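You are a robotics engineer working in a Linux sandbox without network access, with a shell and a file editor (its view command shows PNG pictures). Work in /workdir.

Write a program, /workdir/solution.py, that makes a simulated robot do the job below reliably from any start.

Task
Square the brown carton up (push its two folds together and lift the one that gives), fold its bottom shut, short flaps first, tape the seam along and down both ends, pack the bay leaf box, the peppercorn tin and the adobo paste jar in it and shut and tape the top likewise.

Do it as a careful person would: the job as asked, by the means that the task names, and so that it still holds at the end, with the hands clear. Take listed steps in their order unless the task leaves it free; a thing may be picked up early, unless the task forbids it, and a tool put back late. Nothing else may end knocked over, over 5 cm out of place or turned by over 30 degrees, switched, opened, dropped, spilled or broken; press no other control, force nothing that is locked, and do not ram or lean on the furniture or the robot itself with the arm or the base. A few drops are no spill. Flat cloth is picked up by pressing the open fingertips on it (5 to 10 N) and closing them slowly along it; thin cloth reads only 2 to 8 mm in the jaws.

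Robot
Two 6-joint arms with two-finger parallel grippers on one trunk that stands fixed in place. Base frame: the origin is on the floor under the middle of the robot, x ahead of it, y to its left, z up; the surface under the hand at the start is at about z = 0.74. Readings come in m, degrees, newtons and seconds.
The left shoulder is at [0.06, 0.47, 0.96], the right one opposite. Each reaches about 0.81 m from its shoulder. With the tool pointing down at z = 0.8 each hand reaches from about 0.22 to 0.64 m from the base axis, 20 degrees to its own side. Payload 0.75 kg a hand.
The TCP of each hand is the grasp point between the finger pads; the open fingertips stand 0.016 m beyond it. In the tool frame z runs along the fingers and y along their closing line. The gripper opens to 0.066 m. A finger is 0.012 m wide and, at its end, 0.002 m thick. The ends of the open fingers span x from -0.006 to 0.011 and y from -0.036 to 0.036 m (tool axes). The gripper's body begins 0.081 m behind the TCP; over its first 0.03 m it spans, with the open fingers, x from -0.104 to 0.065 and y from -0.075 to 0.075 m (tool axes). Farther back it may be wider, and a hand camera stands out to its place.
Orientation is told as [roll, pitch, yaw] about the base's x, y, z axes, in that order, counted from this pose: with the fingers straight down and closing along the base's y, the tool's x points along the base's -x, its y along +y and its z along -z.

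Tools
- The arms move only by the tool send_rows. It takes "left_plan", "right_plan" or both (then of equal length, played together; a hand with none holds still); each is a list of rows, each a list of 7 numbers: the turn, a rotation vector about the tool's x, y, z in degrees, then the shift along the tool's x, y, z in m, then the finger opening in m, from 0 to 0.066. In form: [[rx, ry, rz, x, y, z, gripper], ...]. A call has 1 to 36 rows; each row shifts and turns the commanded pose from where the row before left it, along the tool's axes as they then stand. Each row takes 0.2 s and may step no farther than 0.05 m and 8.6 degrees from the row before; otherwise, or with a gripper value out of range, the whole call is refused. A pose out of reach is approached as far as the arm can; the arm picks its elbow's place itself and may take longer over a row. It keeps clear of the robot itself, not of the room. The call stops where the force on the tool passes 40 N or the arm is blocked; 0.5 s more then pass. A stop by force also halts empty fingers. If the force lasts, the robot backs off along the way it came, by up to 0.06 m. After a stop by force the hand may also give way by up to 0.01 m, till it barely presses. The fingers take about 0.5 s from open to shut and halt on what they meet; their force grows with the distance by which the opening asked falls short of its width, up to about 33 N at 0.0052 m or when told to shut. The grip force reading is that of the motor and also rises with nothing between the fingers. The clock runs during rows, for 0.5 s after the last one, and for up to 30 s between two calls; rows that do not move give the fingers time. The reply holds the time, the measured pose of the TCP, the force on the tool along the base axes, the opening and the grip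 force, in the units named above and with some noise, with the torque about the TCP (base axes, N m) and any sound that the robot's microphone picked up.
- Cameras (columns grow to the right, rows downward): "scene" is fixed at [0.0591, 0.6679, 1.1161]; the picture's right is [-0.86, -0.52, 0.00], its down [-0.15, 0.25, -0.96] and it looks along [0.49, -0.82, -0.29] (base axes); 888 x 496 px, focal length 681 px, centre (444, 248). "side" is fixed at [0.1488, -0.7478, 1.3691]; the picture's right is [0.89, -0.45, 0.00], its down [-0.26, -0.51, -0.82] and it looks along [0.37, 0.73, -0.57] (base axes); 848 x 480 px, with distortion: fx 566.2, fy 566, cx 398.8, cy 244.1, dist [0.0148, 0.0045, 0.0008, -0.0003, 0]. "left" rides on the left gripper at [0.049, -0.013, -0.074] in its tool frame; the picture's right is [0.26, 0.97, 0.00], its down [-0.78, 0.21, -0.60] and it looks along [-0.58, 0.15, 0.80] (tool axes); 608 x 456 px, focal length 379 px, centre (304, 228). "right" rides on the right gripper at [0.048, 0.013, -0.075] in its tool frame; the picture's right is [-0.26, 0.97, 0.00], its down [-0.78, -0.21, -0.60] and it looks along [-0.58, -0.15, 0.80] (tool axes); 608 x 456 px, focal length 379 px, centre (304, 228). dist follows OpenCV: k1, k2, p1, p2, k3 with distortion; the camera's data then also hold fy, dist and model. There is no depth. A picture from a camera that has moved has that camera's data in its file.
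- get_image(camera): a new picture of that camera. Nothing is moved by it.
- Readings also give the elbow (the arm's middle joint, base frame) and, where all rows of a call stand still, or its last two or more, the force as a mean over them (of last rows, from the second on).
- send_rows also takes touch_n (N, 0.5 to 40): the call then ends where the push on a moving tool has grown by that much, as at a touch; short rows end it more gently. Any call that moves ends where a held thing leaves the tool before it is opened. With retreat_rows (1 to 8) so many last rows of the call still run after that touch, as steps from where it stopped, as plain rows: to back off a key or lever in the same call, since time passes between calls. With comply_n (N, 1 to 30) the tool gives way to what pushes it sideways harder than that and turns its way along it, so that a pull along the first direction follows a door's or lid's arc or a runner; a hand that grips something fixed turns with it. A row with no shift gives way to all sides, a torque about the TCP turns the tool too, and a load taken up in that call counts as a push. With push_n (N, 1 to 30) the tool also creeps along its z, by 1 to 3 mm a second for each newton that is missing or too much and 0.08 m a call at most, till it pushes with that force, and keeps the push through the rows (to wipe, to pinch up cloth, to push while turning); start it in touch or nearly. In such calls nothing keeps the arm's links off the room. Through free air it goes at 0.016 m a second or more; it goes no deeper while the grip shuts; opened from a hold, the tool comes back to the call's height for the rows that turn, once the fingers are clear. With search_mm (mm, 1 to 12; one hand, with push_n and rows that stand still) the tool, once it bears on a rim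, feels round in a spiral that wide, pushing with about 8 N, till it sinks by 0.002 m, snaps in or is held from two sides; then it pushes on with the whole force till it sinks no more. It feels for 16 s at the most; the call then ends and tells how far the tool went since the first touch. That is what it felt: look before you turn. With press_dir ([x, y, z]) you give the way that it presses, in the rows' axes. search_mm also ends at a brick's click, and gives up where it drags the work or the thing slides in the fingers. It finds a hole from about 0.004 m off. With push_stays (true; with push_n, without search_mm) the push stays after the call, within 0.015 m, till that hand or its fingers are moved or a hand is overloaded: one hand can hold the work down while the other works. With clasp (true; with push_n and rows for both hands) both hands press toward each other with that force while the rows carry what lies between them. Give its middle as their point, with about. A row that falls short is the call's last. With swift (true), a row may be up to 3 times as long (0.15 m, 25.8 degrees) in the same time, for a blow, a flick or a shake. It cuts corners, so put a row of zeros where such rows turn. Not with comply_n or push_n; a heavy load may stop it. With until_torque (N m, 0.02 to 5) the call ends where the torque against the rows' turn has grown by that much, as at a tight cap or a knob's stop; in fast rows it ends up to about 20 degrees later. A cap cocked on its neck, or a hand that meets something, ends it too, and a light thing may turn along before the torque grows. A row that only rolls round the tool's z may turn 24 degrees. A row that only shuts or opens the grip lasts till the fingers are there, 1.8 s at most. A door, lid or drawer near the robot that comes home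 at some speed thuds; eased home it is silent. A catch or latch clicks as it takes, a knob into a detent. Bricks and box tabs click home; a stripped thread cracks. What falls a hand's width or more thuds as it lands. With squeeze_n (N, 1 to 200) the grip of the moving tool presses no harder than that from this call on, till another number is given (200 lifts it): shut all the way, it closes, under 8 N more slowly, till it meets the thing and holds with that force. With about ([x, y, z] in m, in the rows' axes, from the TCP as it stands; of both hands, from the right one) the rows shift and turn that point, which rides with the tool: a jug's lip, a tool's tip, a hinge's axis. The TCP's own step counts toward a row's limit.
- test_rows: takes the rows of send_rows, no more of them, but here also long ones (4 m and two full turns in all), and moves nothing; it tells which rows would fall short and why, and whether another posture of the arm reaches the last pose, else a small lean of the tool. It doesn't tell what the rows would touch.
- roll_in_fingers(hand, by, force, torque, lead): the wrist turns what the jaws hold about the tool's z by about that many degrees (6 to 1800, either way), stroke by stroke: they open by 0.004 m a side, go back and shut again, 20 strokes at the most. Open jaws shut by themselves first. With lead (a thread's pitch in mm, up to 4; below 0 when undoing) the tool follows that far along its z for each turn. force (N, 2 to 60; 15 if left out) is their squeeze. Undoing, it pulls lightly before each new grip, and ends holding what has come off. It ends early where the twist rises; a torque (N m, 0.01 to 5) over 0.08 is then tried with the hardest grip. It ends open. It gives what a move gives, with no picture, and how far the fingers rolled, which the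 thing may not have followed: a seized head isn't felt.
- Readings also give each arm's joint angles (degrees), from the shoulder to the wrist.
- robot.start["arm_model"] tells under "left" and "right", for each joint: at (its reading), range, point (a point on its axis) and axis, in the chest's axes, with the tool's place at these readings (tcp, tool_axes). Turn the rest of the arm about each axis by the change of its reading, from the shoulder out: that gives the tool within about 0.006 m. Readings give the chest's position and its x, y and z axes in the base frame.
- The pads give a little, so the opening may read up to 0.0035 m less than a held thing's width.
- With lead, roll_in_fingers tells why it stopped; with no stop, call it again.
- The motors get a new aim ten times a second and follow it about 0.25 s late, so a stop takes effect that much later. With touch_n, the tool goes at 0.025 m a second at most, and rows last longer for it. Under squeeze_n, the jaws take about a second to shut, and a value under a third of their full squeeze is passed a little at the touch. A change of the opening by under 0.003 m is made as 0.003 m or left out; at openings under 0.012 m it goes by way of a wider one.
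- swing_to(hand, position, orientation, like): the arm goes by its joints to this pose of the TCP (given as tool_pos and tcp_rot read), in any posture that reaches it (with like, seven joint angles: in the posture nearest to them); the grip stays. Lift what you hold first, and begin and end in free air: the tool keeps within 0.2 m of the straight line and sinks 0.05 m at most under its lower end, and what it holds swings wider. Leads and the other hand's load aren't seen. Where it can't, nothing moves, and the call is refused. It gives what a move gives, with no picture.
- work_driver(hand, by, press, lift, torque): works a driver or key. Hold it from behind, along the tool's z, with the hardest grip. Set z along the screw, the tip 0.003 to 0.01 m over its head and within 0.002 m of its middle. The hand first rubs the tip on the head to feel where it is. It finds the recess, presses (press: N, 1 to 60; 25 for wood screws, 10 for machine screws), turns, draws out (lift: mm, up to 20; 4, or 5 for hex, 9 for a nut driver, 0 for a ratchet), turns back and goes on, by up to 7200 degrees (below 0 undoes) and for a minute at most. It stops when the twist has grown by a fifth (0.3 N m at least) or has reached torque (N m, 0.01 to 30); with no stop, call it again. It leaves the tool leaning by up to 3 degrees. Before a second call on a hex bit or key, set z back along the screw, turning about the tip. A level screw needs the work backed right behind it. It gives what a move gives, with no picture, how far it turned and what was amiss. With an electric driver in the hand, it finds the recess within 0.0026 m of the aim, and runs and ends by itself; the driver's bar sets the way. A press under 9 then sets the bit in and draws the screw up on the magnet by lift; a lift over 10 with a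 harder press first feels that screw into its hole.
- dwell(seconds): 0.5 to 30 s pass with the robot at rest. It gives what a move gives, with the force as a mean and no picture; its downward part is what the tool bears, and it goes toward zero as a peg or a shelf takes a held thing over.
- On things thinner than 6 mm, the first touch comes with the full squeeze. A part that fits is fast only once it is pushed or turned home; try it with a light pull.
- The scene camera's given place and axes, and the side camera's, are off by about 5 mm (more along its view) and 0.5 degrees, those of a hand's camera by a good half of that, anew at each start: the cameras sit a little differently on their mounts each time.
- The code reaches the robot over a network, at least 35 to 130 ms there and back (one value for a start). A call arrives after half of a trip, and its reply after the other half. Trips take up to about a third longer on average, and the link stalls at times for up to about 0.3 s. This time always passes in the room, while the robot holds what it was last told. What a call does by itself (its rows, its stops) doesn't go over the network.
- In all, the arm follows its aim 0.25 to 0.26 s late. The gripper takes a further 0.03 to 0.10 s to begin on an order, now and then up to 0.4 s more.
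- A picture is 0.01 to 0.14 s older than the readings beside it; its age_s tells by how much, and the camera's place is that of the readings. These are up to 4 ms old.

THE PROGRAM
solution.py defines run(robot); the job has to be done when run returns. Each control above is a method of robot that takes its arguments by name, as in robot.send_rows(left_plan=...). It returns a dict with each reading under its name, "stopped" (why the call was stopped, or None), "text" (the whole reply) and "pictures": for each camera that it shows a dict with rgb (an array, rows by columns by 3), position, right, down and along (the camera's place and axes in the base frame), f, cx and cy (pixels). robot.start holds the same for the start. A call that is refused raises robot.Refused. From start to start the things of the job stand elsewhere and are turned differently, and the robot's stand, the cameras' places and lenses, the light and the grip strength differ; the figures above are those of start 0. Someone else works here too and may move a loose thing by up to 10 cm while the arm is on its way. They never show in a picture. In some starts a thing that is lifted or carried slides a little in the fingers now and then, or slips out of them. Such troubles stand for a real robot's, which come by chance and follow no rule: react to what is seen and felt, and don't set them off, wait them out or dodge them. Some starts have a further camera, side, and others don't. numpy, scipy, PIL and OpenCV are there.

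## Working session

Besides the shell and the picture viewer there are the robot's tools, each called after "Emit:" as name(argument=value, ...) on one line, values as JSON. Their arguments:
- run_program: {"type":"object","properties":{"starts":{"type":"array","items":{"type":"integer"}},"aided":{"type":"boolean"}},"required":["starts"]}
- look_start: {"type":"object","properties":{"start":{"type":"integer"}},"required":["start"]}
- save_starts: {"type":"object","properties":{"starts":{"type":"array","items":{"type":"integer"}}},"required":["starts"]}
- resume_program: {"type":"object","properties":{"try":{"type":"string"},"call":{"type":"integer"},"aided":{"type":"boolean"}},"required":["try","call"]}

Start 0 reads:
t: 0.0
left_tool_pos: [0.3989, 0.2198, 0.998]
left_tcp_rot: [0.6, 0.7, -0.2]
left_wrist_force: [0.0, -0.4, -0.3]
left_moment: [0.01, -0.03, 0.02]
left_opening: 0.0659
left_gripper_force: 0.1
left_joint angles: [36.5, 13.3, 0.0, 84.4, 0.0, 83.2, 36.3]
left_elbow: [0.1621, 0.3942, 1.2379]
right_tool_pos: [0.3147, -0.1594, 1.0502]
right_tcp_rot: [-0.8, 0.6, 0.2]
right_wrist_force: [0.3, 0.7, -1.0]
right_moment: [0.01, 0.01, -0.03]
right_opening: 0.0659
right_gripper_force: 0.0
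right_joint angles: [50.6, 8.9, 0.0, 80.6, 0.0, 91.5, 50.4]
right_elbow: [0.127, -0.3892, 1.247]
chest position: [0.0002, 0.0001, 0.9599]
chest axes: [[1.0, 0.0, 0.0], [0.0, 1.0, 0.0], [0.0, 0.0, 1.0]]
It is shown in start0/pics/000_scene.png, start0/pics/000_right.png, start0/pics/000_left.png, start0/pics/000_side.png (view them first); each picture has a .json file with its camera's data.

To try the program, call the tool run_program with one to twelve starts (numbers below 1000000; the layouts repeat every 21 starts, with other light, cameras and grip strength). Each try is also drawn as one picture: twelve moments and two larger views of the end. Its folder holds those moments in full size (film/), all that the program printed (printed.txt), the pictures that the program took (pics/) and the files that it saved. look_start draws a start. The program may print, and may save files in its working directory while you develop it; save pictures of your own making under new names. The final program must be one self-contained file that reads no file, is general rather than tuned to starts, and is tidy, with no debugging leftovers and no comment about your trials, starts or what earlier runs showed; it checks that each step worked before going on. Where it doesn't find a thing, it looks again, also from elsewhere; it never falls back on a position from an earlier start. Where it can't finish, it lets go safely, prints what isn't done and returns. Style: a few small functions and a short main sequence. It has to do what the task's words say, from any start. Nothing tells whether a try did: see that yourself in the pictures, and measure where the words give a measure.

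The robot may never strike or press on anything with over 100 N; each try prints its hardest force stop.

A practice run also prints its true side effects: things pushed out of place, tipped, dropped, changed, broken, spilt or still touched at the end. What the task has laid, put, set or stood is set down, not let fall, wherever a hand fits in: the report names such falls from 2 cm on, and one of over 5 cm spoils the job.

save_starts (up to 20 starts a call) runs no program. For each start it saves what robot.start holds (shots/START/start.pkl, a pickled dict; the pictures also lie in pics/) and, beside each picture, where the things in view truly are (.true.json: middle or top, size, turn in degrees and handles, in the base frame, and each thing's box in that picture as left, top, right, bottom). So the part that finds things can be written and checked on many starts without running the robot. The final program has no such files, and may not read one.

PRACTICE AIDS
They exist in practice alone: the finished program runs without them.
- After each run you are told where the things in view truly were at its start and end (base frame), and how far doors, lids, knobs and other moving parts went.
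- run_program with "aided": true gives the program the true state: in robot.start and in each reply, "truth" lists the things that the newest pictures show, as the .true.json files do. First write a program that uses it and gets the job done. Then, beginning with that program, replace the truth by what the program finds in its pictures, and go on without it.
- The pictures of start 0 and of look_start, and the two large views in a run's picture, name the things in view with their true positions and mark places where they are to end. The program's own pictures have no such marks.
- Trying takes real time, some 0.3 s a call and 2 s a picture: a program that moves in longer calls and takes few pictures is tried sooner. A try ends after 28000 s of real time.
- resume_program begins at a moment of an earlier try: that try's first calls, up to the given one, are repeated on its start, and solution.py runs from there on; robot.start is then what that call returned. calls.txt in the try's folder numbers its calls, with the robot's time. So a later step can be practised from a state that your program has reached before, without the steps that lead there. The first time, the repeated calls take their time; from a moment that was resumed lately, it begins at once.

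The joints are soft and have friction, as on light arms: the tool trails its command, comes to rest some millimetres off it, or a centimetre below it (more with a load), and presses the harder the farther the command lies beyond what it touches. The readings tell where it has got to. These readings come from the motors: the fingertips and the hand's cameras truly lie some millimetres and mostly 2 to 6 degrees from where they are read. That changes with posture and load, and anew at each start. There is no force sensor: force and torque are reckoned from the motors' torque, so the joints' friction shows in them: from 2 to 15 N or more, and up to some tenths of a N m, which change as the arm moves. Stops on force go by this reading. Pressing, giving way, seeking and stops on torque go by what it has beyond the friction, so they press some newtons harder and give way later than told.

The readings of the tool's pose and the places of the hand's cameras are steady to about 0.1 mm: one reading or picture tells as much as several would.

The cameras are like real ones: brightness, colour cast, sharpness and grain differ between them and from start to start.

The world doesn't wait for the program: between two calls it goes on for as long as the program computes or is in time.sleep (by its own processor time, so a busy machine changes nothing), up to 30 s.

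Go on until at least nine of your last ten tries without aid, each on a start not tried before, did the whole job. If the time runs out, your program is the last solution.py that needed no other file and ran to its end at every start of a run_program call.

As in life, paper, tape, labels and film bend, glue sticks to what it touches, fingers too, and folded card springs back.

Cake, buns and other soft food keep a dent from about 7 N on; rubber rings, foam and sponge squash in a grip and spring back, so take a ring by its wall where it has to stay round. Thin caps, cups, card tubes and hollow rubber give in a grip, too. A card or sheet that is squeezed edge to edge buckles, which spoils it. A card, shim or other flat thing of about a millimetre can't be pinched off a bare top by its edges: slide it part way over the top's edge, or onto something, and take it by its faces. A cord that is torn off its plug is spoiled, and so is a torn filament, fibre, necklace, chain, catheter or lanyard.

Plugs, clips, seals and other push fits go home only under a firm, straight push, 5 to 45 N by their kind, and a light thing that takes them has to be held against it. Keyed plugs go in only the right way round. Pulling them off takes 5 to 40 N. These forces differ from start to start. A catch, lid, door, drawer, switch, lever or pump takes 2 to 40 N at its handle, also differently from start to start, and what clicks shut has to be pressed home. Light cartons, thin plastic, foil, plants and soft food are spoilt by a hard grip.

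```bash
cd /workdir; ls -laR . | head -50; cat start0/pics/*.json; nproc; free -g; python3 -V; pip list 2>/dev/null
```

```text
.:
total 16
drwxr-xr-x  4 agent agent 4096 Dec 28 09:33 .
drwxr-xr-x 22 root  root  4096 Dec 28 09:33 ..
drwxr-xr-x  2 agent agent 4096 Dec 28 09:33 pics
drwxr-xr-x  3 agent agent 4096 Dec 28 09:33 start0

./pics:
total 8
drwxr-xr-x 2 agent agent 4096 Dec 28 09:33 .
drwxr-xr-x 4 agent agent 4096 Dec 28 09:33 ..

./start0:
total 12
drwxr-xr-x 3 agent agent 4096 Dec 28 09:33 .
drwxr-xr-x 4 agent agent 4096 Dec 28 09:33 ..
drwxr-xr-x 2 agent agent 4096 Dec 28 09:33 pics

./start0/pics:
total 1872
drwxr-xr-x 2 agent agent   4096 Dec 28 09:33 .
drwxr-xr-x 3 agent agent   4096 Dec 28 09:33 ..
-rw-r--r-- 1 agent agent    197 Jan  1  1970 000_left.json
-rw-r--r-- 1 agent agent 297803 Jan  1  1970 000_left.png
-rw-r--r-- 1 agent agent    200 Jan  1  1970 000_right.json
-rw-r--r-- 1 agent agent 393159 Jan  1  1970 000_right.png
-rw-r--r-- 1 agent agent    198 Jan  1  1970 000_scene.json
-rw-r--r-- 1 agent agent 663267 Jan  1  1970 000_scene.png
-rw-r--r-- 1 agent agent    276 Jan  1  1970 000_side.json
-rw-r--r-- 1 agent agent 536117 Jan  1  1970 000_side.png
{"position": [0.3504, 0.2062, 1.0721], "right": [-0.2528, 0.9674, 0.0128], "down": [0.7832, 0.1968, 0.5898], "along": [0.568, 0.1592, -0.8075], "f": 378.9, "cx": 304.0, "cy": 228.0, "age_s": 0.026}{"position": [0.2666, -0.1457, 1.1244], "right": [0.2523, 0.9675, -0.0155], "down": [0.7823, -0.1945, 0.5917], "along": [0.5695, -0.1615, -0.806], "f": 378.9, "cx": 304.0, "cy": 228.0, "age_s": 0.033}{"position": [0.0591, 0.6679, 1.1161], "right": [-0.857, -0.5153, 0.0], "down": [-0.1487, 0.2474, -0.9574], "along": [0.4933, -0.8206, -0.2887], "f": 681.4, "cx": 444.0, "cy": 248.0, "age_s": 0.078}{"position":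 [0.1488, -0.7478, 1.3691], "right": [0.8915, -0.453, 0.0], "down": [-0.2604, -0.5125, -0.8183], "along": [0.3707, 0.7295, -0.5748], "f": 566.2, "cx": 398.8, "cy": 244.1, "fy": 566.0, "dist": [0.0148, 0.0045, 0.0008, -0.0003, 0], "model": "radial", "age_s": 0.068}2
               total        used        free      shared  buff/cache   available
Mem:               3           0           3           0           0           3
Swap:              0           0           0
Python 3.13.15
```

View /workdir/start0/pics/000_scene.png

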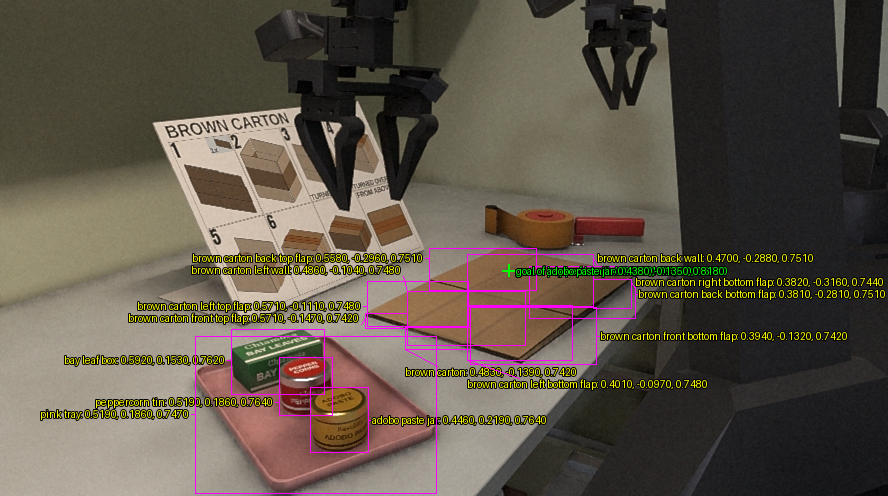

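View /workdir/start0/pics/000_side.png

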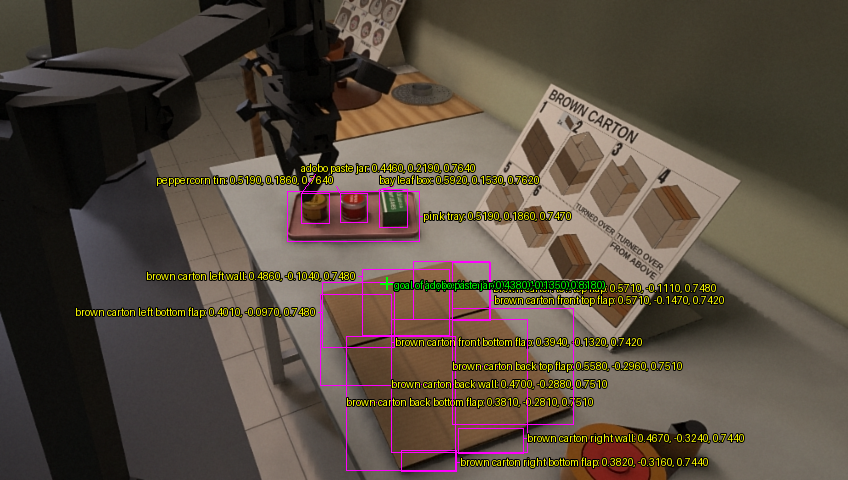

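View /workdir/start0/pics/000_left.png

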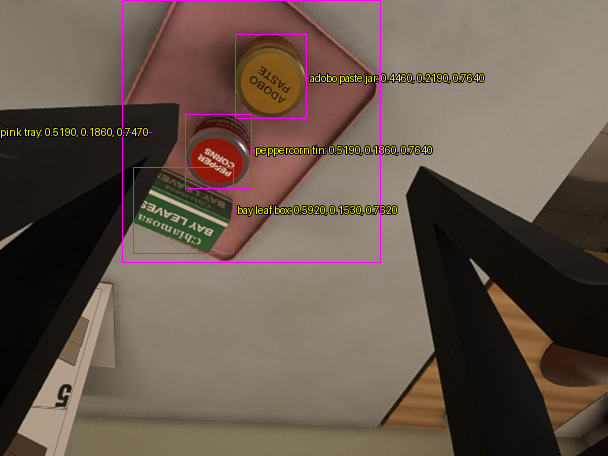

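View /workdir/start0/pics/000_right.png

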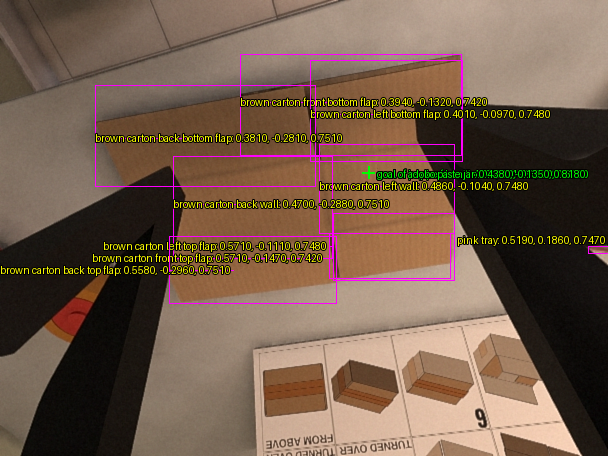

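Emit:
save_starts(starts=[0,1,2,3,4,5,6,7,8,9,10,11,12,13,14,15,16,17,18,19])

```text
shots/0: start.pkl, pics/000_scene.true.json, pics/000_right.true.json, pics/000_left.true.json, pics/000_side.true.json
shots/1: start.pkl, pics/000_scene.true.json, pics/000_right.true.json, pics/000_left.true.json, pics/000_side.true.json
shots/2: start.pkl, pics/000_scene.true.json, pics/000_right.true.json, pics/000_left.true.json, pics/000_side.true.json
shots/3: start.pkl, pics/000_scene.true.json, pics/000_right.true.json, pics/000_left.true.json, pics/000_side.true.json
shots/4: start.pkl, pics/000_scene.true.json, pics/000_right.true.json, pics/000_left.true.json, pics/000_side.true.json
shots/5: start.pkl, pics/000_scene.true.json, pics/000_right.true.json, pics/000_left.true.json, pics/000_side.true.json
shots/6: start.pkl, pics/000_scene.true.json, pics/000_right.true.json, pics/000_left.true.json, pics/000_side.true.json
shots/7: start.pkl, pics/000_scene.true.json, pics/000_right.true.json, pics/000_left.true.json, pics/000_side.true.json
shots/8: start.pkl, pics/000_scene.true.json, pics/000_right.true.json, pics/000_left.true.json, pics/000_side.true.json
shots/9: start.pkl, pics/000_scene.true.json, pics/000_right.true.json, pics/000_left.true.json, pics/000_side.true.json
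shots/10: start.pkl, pics/000_scene.true.json, pics/000_right.true.json, pics/000_left.true.json, pics/000_side.true.json
shots/11: start.pkl, pics/000_scene.true.json, pics/000_right.true.json, pics/000_left.true.json, pics/000_side.true.json
shots/12: start.pkl, pics/000_scene.true.json, pics/000_right.true.json, pics/000_left.true.json, pics/000_side.true.json
shots/13: start.pkl, pics/000_scene.true.json, pics/000_right.true.json, pics/000_left.true.json, pics/000_side.true.json
shots/14: start.pkl, pics/000_scene.true.json, pics/000_right.true.json, pics/000_left.true.json, pics/000_side.true.json
shots/15: start.pkl, pics/000_scene.true.json, pics/000_right.true.json, pics/000_left.true.json, pics/000_side.true.json
shots/16: start.pkl, pics/000_scene.true.json, pics/000_right.true.json, pics/000_left.true.json, pics/000_side.true.json
shots/17: start.pkl, pics/000_scene.true.json, pics/000_right.true.json, pics/000_left.true.json, pics/000_side.true.json
shots/18: start.pkl, pics/000_scene.true.json, pics/000_right.true.json, pics/000_left.true.json, pics/000_side.true.json
shots/19: start.pkl, pics/000_scene.true.json, pics/000_right.true.json, pics/000_left.true.json, pics/000_side.true.json
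```

Emit:
look_start(start=1)

```text
t: 0.0
left_tool_pos: [0.2797, 0.0727, 1.0547]
left_tcp_rot: [0.9, 0.4, -0.2]
left_wrist_force: [0.6, -0.5, 0.2]
left_moment: [0.05, 0.04, 0.02]
left_opening: 0.0661
left_gripper_force: 0.0
left_joint angles: [61.1, 20.2, 0.0, 63.4, 0.0, 97.4, 60.9]
left_elbow: [0.1369, 0.331, 1.221]
right_tool_pos: [0.4472, -0.3221, 0.9693]
right_tcp_rot: [-0.3, 0.7, 0.2]
right_wrist_force: [-0.1, -0.5, 0.3]
right_moment: [0.0, -0.03, 0.0]
right_opening: 0.0661
right_gripper_force: 0.0
right_joint angles: [20.9, 13.0, 0.0, 90.5, 0.0, 77.3, 20.7]
right_elbow: [0.1769, -0.425, 1.239]
chest position: [0.0001, -0.0, 0.9599]
chest axes: [[1.0, 0.0, 0.0], [0.0, 1.0, 0.0], [0.0, 0.0, 1.0]]
pictures: runs/002_start1/pics/000_scene.png, runs/002_start1/pics/000_right.png, runs/002_start1/pics/000_left.png, runs/002_start1/pics/000_side.png
```

```bash
cd /workdir; ls -R shots/0 runs pics | head -60; cat shots/0/pics/000_scene.true.json; echo; python3 -c "
import pickle
d=pickle.load(open('shots/0/start.pkl','rb'))
for k,v in d.items():
    if k=='pictures':
        for c,p in v.items(): print(c,{a:(b if a!='rgb' else b.shape) for a,b in p.items()})
    else: print(k,repr(v))
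"; python3 -c "
import pkgutil
print([m.name for m in pkgutil.iter_modules() if 'site-packages' in str(m.module_finder)])"; which gcc g++ cc
```

```text
pics:

runs:
002_start1

runs/002_start1:
pics

runs/002_start1/pics:
000_left.json
000_left.png
000_right.json
000_right.png
000_scene.json
000_scene.png
000_side.json
000_side.png

shots/0:
pics
start.pkl

shots/0/pics:
000_left.json
000_left.png
000_left.true.json
000_right.json
000_right.png
000_right.true.json
000_scene.json
000_scene.png
000_scene.true.json
000_side.json
000_side.png
000_side.true.json
{"time_s": 0.0, "things": [{"name": "brown carton", "centre": [0.483, -0.139, 0.742], "size": [0.22, 0.101, 0.004], "yaw": -95.0, "tilt": 0, "foot_top_z": [0.74, 0.743], "box": [405, 327, 470, 349]}, {"name": "bay leaf box", "centre": [0.592, 0.153, 0.762], "size": [0.09, 0.05, 0.036], "yaw": -111.0, "tilt": 0, "foot_top_z": [0.744, 0.78], "box": [231, 329, 324, 394]}, {"name": "brown carton inside", "top": [0.438, -0.135, 0.818], "size": [0.208, 0.138], "yaw": -95.0}, {"name": "peppercorn tin", "centre": [0.519, 0.186, 0.764], "size": [0.053, 0.053, 0.041], "yaw": -115.0, "tilt": 0, "foot_top_z": [0.744, 0.785], "box": [279, 357, 332, 415]}, {"name": "adobo paste jar", "centre": [0.446, 0.219, 0.764], "size": [0.053, 0.053, 0.041], "yaw": -115.0, "tilt": 0, "foot_top_z": [0.744, 0.785], "box": [310, 387, 368, 452]}, {"name": "pink tray", "centre": [0.519, 0.186, 0.747], "size": [0.17, 0.26, 0.014], "yaw": -115.0, "tilt": 0, "foot_top_z": [0.74, 0.754], "box": [195, 336, 436, 493]}, {"name": "brown carton front bottom flap", "centre": [0.394, -0.132, 0.742], "handles": [[0.368, -0.093, 0.742]], "moves": "turns", "axis": [0.09, 1.0, 0.0], "pivot": [0.432, -0.135, 0.742], "now": 0.0, "shut_open": [90.0, 0.0], "box": [470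, 307, 596, 364]}, {"name": "brown carton left bottom flap", "centre": [0.401, -0.097, 0.748], "handles": [[0.37, -0.118, 0.749]], "moves": "turns", "axis": [-0.09, -1.0, 0.03], "pivot": [0.439, -0.1, 0.748], "now": 0.0, "shut_open": [90.0, 0.0], "box": [467, 305, 572, 360]}, {"name": "brown carton back bottom flap", "centre": [0.381, -0.281, 0.751], "handles": [[0.349, -0.314, 0.751]], "moves": "turns", "axis": [-0.09, -1.0, 0.0], "pivot": [0.42, -0.284, 0.751], "now": 0.0, "shut_open": [90.0, 0.0], "box": [529, 266, 635, 318]}, {"name": "brown carton right bottom flap", "centre": [0.382, -0.316, 0.744], "handles": [[0.355, -0.29, 0.744]], "moves": "turns", "axis": [0.09, 1.0, -0.03], "pivot": [0.42, -0.319, 0.744], "now": -0.0, "shut_open": [90.0, 0.0], "box": [593, 279, 631, 308]}, {"name": "brown carton left wall", "centre": [0.486, -0.104, 0.748], "moves": "turns", "axis": [-1.0, 0.09, 0.0], "pivot": [0.479, -0.179, 0.749], "now": 2.0, "shut_open": [90.0, 0.0], "box": [407, 291, 525, 345]}, {"name": "brown carton back wall", "centre": [0.47, -0.288, 0.751], "moves": "turns", "axis": [-1.0, 0.09, 0.0], "pivot": [0.461, -0.398, 0.749], "now": 178.0, "shut_open": [90.0, 0.0], "box": [467, 254, 593, 306]}, {"name": "brown carton right wall", "centre": [0.467, -0.324, 0.744], "moves": "turns", "axis": [-1.0, 0.09, 0.0], "pivot": [0.473, -0.249, 0.743], "now": 2.0, "shut_open": [90.0, 0.0]}, {"name": "brown carton left top flap", "centre": [0.571, -0.111, 0.748], "handles": [[0.6, -0.114, 0.748]], "moves": "turns", "axis": [0.09, 1.0, -0.03], "pivot": [0.532, -0.108, 0.748], "now": 0.0, "shut_open": [90.0, 0.0], "box": [367, 281, 468, 326]}, {"name": "brown carton front top flap", "centre": [0.571, -0.147, 0.742], "handles": [[0.601, -0.149, 0.742]], "moves": "turns", "axis":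 [-0.09, -1.0, 0.0], "pivot": [0.533, -0.143, 0.742], "now": 0.0, "shut_open": [90.0, 0.0], "box": [365, 313, 407, 328]}, {"name": "brown carton back top flap", "centre": [0.558, -0.296, 0.751], "handles": [[0.588, -0.299, 0.751]], "moves": "turns", "axis": [0.09, 1.0, 0.0], "pivot": [0.52, -0.293, 0.751], "now": 0.0, "shut_open": [90.0, 0.0], "box": [429, 248, 536, 290]}]}
stopped None
text 't: 0.0\nleft_tool_pos: [0.3989, 0.2198, 0.998]\nleft_tcp_rot: [0.6, 0.7, -0.2]\nleft_wrist_force: [0.0, -0.4, -0.3]\nleft_moment: [0.01, -0.03, 0.02]\nleft_opening: 0.0659\nleft_gripper_force: 0.1\nleft_joint angles: [36.5, 13.3, 0.0, 84.4, 0.0, 83.2, 36.3]\nleft_elbow: [0.1621, 0.3942, 1.2379]\nright_tool_pos: [0.3147, -0.1594, 1.0502]\nright_tcp_rot: [-0.8, 0.6, 0.2]\nright_wrist_force: [0.3, 0.7, -1.0]\nright_moment: [0.01, 0.01, -0.03]\nright_opening: 0.0659\nright_gripper_force: 0.0\nright_joint angles: [50.6, 8.9, 0.0, 80.6, 0.0, 91.5, 50.4]\nright_elbow: [0.127, -0.3892, 1.247]\nchest position: [0.0002, 0.0001, 0.9599]\nchest axes: [[1.0, 0.0, 0.0], [0.0, 1.0, 0.0], [0.0, 0.0, 1.0]]'
t 0.0
left_tool_pos [0.3989, 0.2198, 0.998]
left_tcp_rot [0.6, 0.7, -0.2]
left_wrist_force [0.0, -0.4, -0.3]
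left_moment [0.01, -0.03, 0.02]
left_opening 0.0659
left_gripper_force 0.1
left_joint angles [36.5, 13.3, 0.0, 84.4, 0.0, 83.2, 36.3]
left_elbow [0.1621, 0.3942, 1.2379]
right_tool_pos [0.3147, -0.1594, 1.0502]
right_tcp_rot [-0.8, 0.6, 0.2]
right_wrist_force [0.3, 0.7, -1.0]
right_moment [0.01, 0.01, -0.03]
right_opening 0.0659
right_gripper_force 0.0
right_joint angles [50.6, 8.9, 0.0, 80.6, 0.0, 91.5, 50.4]
right_elbow [0.127, -0.3892, 1.247]
chest position [0.0002, 0.0001, 0.9599]
chest axes [[1.0, 0.0, 0.0], [0.0, 1.0, 0.0], [0.0, 0.0, 1.0]]
scene {'position': array([0.0591, 0.6679, 1.1161]), 'right': array([-0.857 , -0.5153,  0.    ]), 'down': array([-0.1487,  0.2474, -0.9574]), 'along': array([ 0.4933, -0.8206, -0.2887]), 'f': 681.4, 'cx': 444.0, 'cy': 248.0, 'age_s': 0.078, 'rgb': (496, 888, 3)}
right {'position': array([ 0.2666, -0.1457,  1.1244]), 'right': array([ 0.2523,  0.9675, -0.0155]), 'down': array([ 0.7823, -0.1945,  0.5917]), 'along': array([ 0.5695, -0.1615, -0.806 ]), 'f': 378.9, 'cx': 304.0, 'cy': 228.0, 'age_s': 0.033, 'rgb': (456, 608, 3)}
left {'position': array([0.3504, 0.2062, 1.0721]), 'right': array([-0.2528,  0.9674,  0.0128]), 'down': array([0.7832, 0.1968, 0.5898]), 'along': array([ 0.568 ,  0.1592, -0.8075]), 'f': 378.9, 'cx': 304.0, 'cy': 228.0, 'age_s': 0.026, 'rgb': (456, 608, 3)}
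side {'position': array([ 0.1488, -0.7478,  1.3691]), 'right': array([ 0.8915, -0.453 ,  0.    ]), 'down': array([-0.2604, -0.5125, -0.8183]), 'along': array([ 0.3707,  0.7295, -0.5748]), 'f': 566.2, 'cx': 398.8, 'cy': 244.1, 'fy': 566.0, 'dist': array([ 0.0148,  0.0045,  0.0008, -0.0003,  0.    ]), 'model': 'radial', 'age_s': 0.068, 'rgb': (480, 848, 3)}
arm_model {'left': {'at': [36.48, 13.34, 0.0, 84.41, 0.0, 83.19, 36.27], 'range': [[-175.0, 175.0], [-104.0, 70.0], [0.0, 0.0], [2.0, 178.0], [-175.0, 175.0], [-105.0, 126.0], [-175.0, 175.0]], 'point': [[0.06, 0.47, -0.048], [0.06, 0.47, 0.0], [0.06, 0.47, 0.0], [0.1622, 0.3944, 0.2782], [0.3216, 0.2766, 0.2512], [0.4013, 0.2177, 0.2377], [0.3999, 0.2187, 0.133]], 'axis': [[0.0, 0.0, -1.0], [0.5945, 0.8041, 0.0], [0.0, 0.0, 0.0], [0.5945, 0.8041, 0.0], [-0.7967, 0.5891, 0.1349], [0.5945, 0.8041, 0.0], [0.0131, -0.0097, 0.9999]], 'slides': [False, False, False, False, False, False, False], 'tcp': [0.3987, 0.2196, 0.038], 'tool_axes': [[-0.9999, 0.0028, 0.0123], [0.0029, 0.9999, 0.0097], [-0.0123, 0.0097, -0.9999]]}, 'right': {'at': [50.63, 8.88, 0.0, 80.61, 0.02, 91.53, 50.36], 'range': [[-175.0, 175.0], [-104.0, 70.0], [0.0, 0.0], [2.0, 178.0], [-175.0, 175.0], [-105.0, 126.0], [-175.0, 175.0]], 'point': [[0.06, -0.47, -0.0481], [0.06, -0.47, 0.0], [0.06, -0.47, 0.0], [0.1267, -0.3887, 0.2872], [0.2536, -0.2341, 0.289], [0.317, -0.1568, 0.2899], [0.3158, -0.1582, 0.1851]], 'axis': [[0.0, 0.0, 1.0], [-0.773, 0.6344, 0.0], [0.0, 0.0, 0.0], [-0.773, 0.6344, 0.0], [0.6344, 0.773, 0.0089], [-0.773, 0.6344, 0.0003], [-0.0115, -0.0136, -0.9998]], 'slides': [False, False, False, False, False, False, False], 'tcp': [0.3148, -0.1595, 0.0902], 'tool_axes': [[-0.9999, -0.0037, 0.0108], [-0.0039, 0.9999, -0.0135], [-0.0107, -0.0136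, -0.9999]]}}
['OpenGL', 'PIL', 'absl', 'etils', 'fsspec', 'glfw', 'importlib_resources', 'mujoco', 'numpy', 'scipy', 'typing_extensions', 'zipp']which: no gcc in (/usr/local/sbin:/usr/local/bin:/usr/sbin:/usr/bin:/sbin:/bin)
which: no g++ in (/usr/local/sbin:/usr/local/bin:/usr/sbin:/usr/bin:/sbin:/bin)
which: no cc in (/usr/local/sbin:/usr/local/bin:/usr/sbin:/usr/bin:/sbin:/bin)
```

View /workdir/runs/002_start1/pics/000_scene.png

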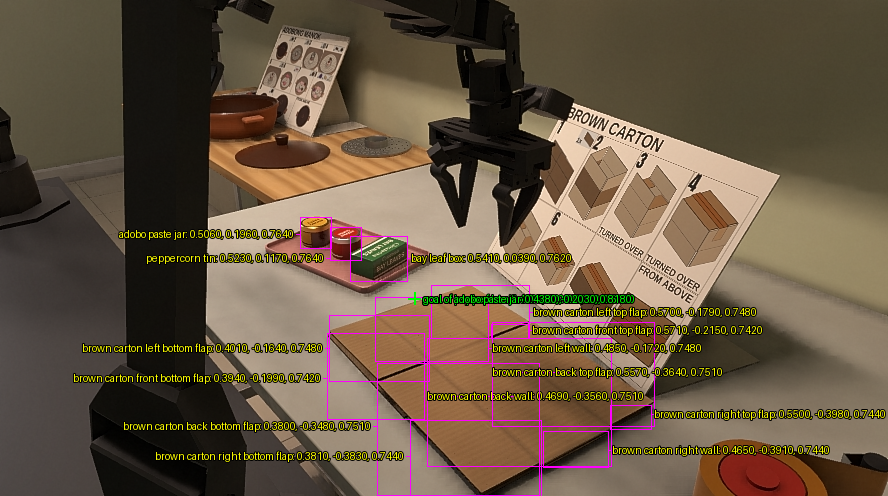

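```bash
cd /workdir; mkdir -p tools view; cat > tools/montage.py <<'E'
import sys
from PIL import Image, ImageDraw
def montage(files, out, cols=3, w=600, labels=None):
    ims=[Image.open(f).convert('RGB') if isinstance(f,str) else Image.fromarray(f) for f in files]
    ims=[im.resize((w,int(im.height*w/im.width)),Image.LANCZOS) for im in ims]
    h=max(im.height for im in ims)
    rows=(len(ims)+cols-1)//cols
    M=Image.new('RGB',(w*cols,h*rows))
    for i,im in enumerate(ims):
        lab=labels[i] if labels else (files[i][-28:] if isinstance(files[i],str) else str(i))
        ImageDraw.Draw(im).text((3,3),lab,fill=(255,255,0))
        M.paste(im,((i%cols)*w,(i//cols)*h))
    M.save(out)
if __name__=='__main__':
    montage(sys.argv[4:],sys.argv[1],int(sys.argv[2]),int(sys.argv[3]))
E
python3 tools/montage.py view/a.png 4 480 $(for s in $(seq 0 19); do echo shots/$s/pics/000_scene.png; done)
```

```text
(no output)
```

View /workdir/view/a.png

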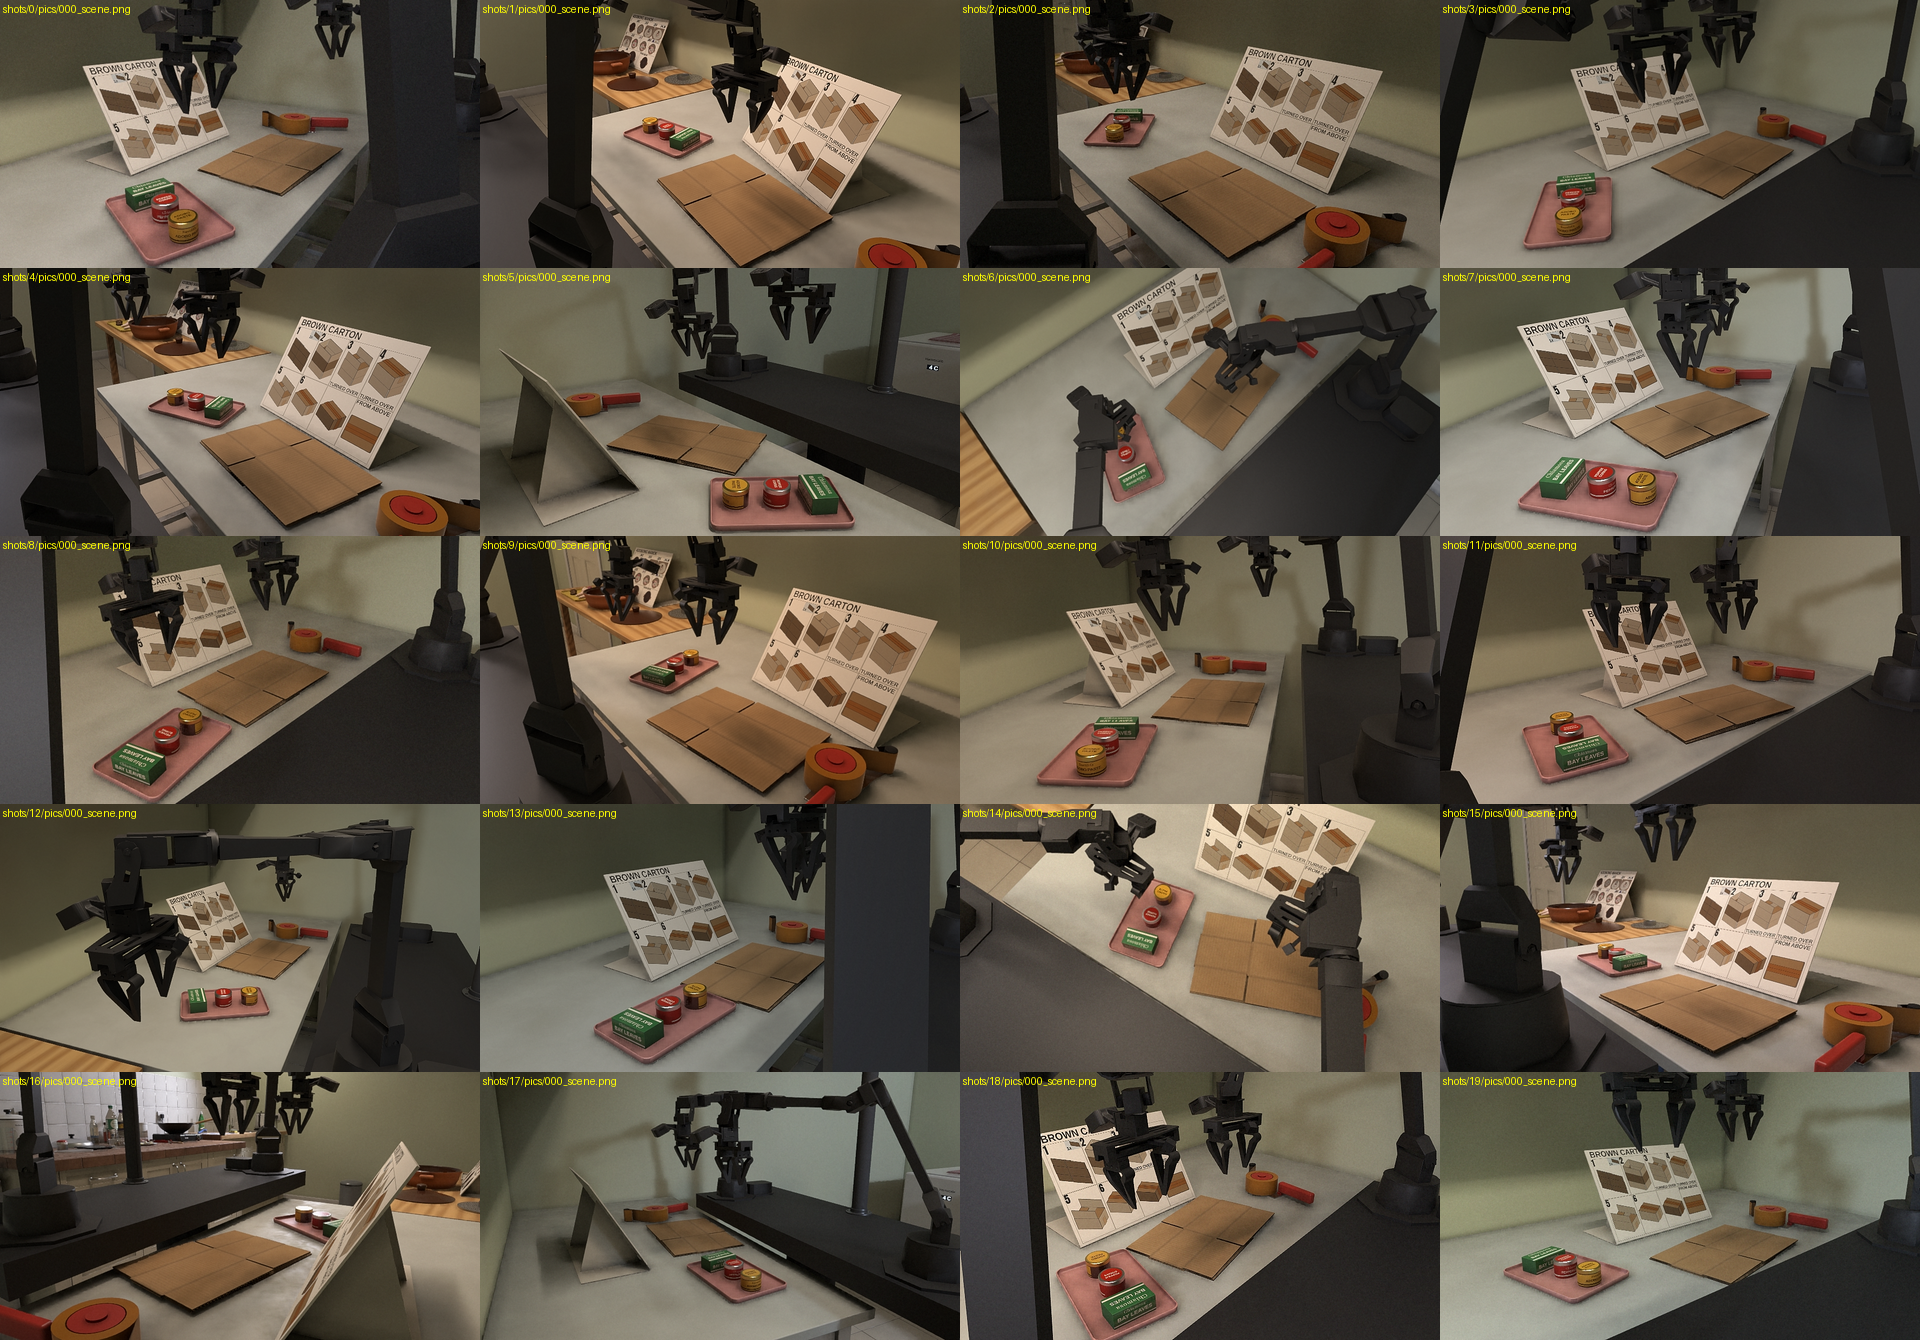

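```bash
cd /workdir; python3 - <<'E'
from PIL import Image
a=Image.open('shots/15/pics/000_scene.png').crop((400,120,888,496)).resize((1464,1128),Image.LANCZOS); a.save('view/a.png')
E
python3 tools/montage.py view/b.png 4 480 $(for s in $(seq 0 19); do echo shots/$s/pics/000_side.png; done); cat shots/6/pics/000_side.true.json | python3 -c "
import json,sys
for t in json.load(sys.stdin)['things']: print(t)"; grep -l "tape gun" shots/*/pics/*.true.json
```

```text
{'name': 'brown carton', 'centre': [0.397, -0.098, 0.742], 'size': [0.22, 0.101, 0.004], 'yaw': -81.0, 'tilt': 0, 'foot_top_z': [0.74, 0.743]}
{'name': 'bay leaf box', 'centre': [0.381, 0.252, 0.762], 'size': [0.09, 0.05, 0.036], 'yaw': 76.0, 'tilt': 0, 'foot_top_z': [0.744, 0.78], 'box': [428, 144, 469, 185]}
{'name': 'brown carton inside', 'top': [0.353, -0.105, 0.818], 'size': [0.208, 0.138], 'yaw': -81.0}
{'name': 'peppercorn tin', 'centre': [0.457, 0.227, 0.764], 'size': [0.053, 0.053, 0.041], 'yaw': 72.0, 'tilt': 0, 'foot_top_z': [0.744, 0.785], 'box': [461, 169, 486, 197]}
{'name': 'adobo paste jar', 'centre': [0.533, 0.201, 0.764], 'size': [0.053, 0.053, 0.041], 'yaw': 72.0, 'tilt': 0, 'foot_top_z': [0.744, 0.785], 'box': [486, 188, 512, 217]}
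{'name': 'pink tray', 'centre': [0.457, 0.227, 0.747], 'size': [0.17, 0.26, 0.014], 'yaw': 72.0, 'tilt': 0, 'foot_top_z': [0.74, 0.754], 'box': [411, 141, 536, 240]}
{'name': 'brown carton left bottom flap', 'centre': [0.308, -0.077, 0.748], 'handles': [[0.282, -0.105, 0.749]], 'moves': 'turns', 'axis': [0.16, -0.99, 0.03], 'pivot': [0.346, -0.07, 0.748], 'now': 0.0, 'shut_open': [90.0, 0.0], 'box': [322, 227, 379, 291]}
{'name': 'brown carton front bottom flap', 'centre': [0.31, -0.112, 0.742], 'handles': [[0.275, -0.082, 0.742]], 'moves': 'turns', 'axis': [-0.16, 0.99, 0.0], 'pivot': [0.347, -0.106, 0.742], 'now': 0.0, 'shut_open': [90.0, 0.0], 'box': [320, 228, 353, 292]}
{'name': 'brown carton left wall', 'centre': [0.392, -0.063, 0.748], 'moves': 'turns', 'axis': [-0.99, -0.16, 0.0], 'pivot': [0.404, -0.137, 0.749], 'now': 2.0, 'shut_open': [90.0, 0.0], 'box': [355, 236, 421, 305]}
{'name': 'brown carton back bottom flap', 'centre': [0.334, -0.26, 0.751], 'handles': [[0.31, -0.3, 0.751]], 'moves': 'turns', 'axis': [0.16, -0.99, 0.0], 'pivot': [0.372, -0.254, 0.751], 'now': 0.0, 'shut_open': [90.0, 0.0], 'box': [270, 281, 352, 393]}
{'name': 'brown carton back wall', 'centre': [0.422, -0.245, 0.751], 'moves': 'turns', 'axis': [-0.99, -0.16, 0.0], 'pivot': [0.44, -0.354, 0.749], 'now': 178.0, 'shut_open': [90.0, 0.0], 'box': [306, 291, 400, 415]}
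{'name': 'brown carton left top flap', 'centre': [0.476, -0.049, 0.748], 'handles': [[0.505, -0.044, 0.748]], 'moves': 'turns', 'axis': [-0.16, 0.99, -0.03], 'pivot': [0.438, -0.055, 0.748], 'now': 0.0, 'shut_open': [90.0, 0.0], 'box': [398, 248, 453, 316]}
{'name': 'brown carton front top flap', 'centre': [0.485, -0.083, 0.742], 'handles': [[0.514, -0.078, 0.742]], 'moves': 'turns', 'axis': [0.16, -0.99, 0.0], 'pivot': [0.447, -0.089, 0.742], 'now': 0.0, 'shut_open': [90.0, 0.0], 'box': [400, 259, 455, 351]}
{'name': 'brown carton back top flap', 'centre': [0.509, -0.231, 0.751], 'handles': [[0.539, -0.226, 0.751]], 'moves': 'turns', 'axis': [-0.16, 0.99, 0.0], 'pivot': [0.472, -0.237, 0.751], 'now': 0.0, 'shut_open': [90.0, 0.0], 'box': [359, 308, 434, 427]}
{'name': 'leaflet', 'centre': [0.68, -0.208, 0.873], 'size': [0.42, 0.193, 0.265], 'yaw': -92.0, 'tilt': 0, 'foot_top_z': [0.74, 1.005], 'box': [382, 259, 579, 500]}
{'name': 'red tape gun', 'centre': [0.425, -0.502, 0.769], 'size': [0.307, 0.125, 0.058], 'yaw': 1.0, 'tilt': 0, 'foot_top_z': [0.74, 0.798], 'handles': [[0.332, -0.52, 0.769]], 'box': [186, 436, 331, 500]}
shots/14/pics/000_left.true.json
shots/14/pics/000_right.true.json
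shots/14/pics/000_scene.true.json
shots/14/pics/000_side.true.json
shots/17/pics/000_left.true.json
shots/17/pics/000_right.true.json
shots/17/pics/000_scene.true.json
shots/17/pics/000_side.true.json
shots/19/pics/000_left.true.json
shots/19/pics/000_right.true.json
shots/19/pics/000_scene.true.json
shots/19/pics/000_side.true.json
shots/6/pics/000_left.true.json
shots/6/pics/000_right.true.json
shots/6/pics/000_scene.true.json
shots/6/pics/000_side.true.json
```

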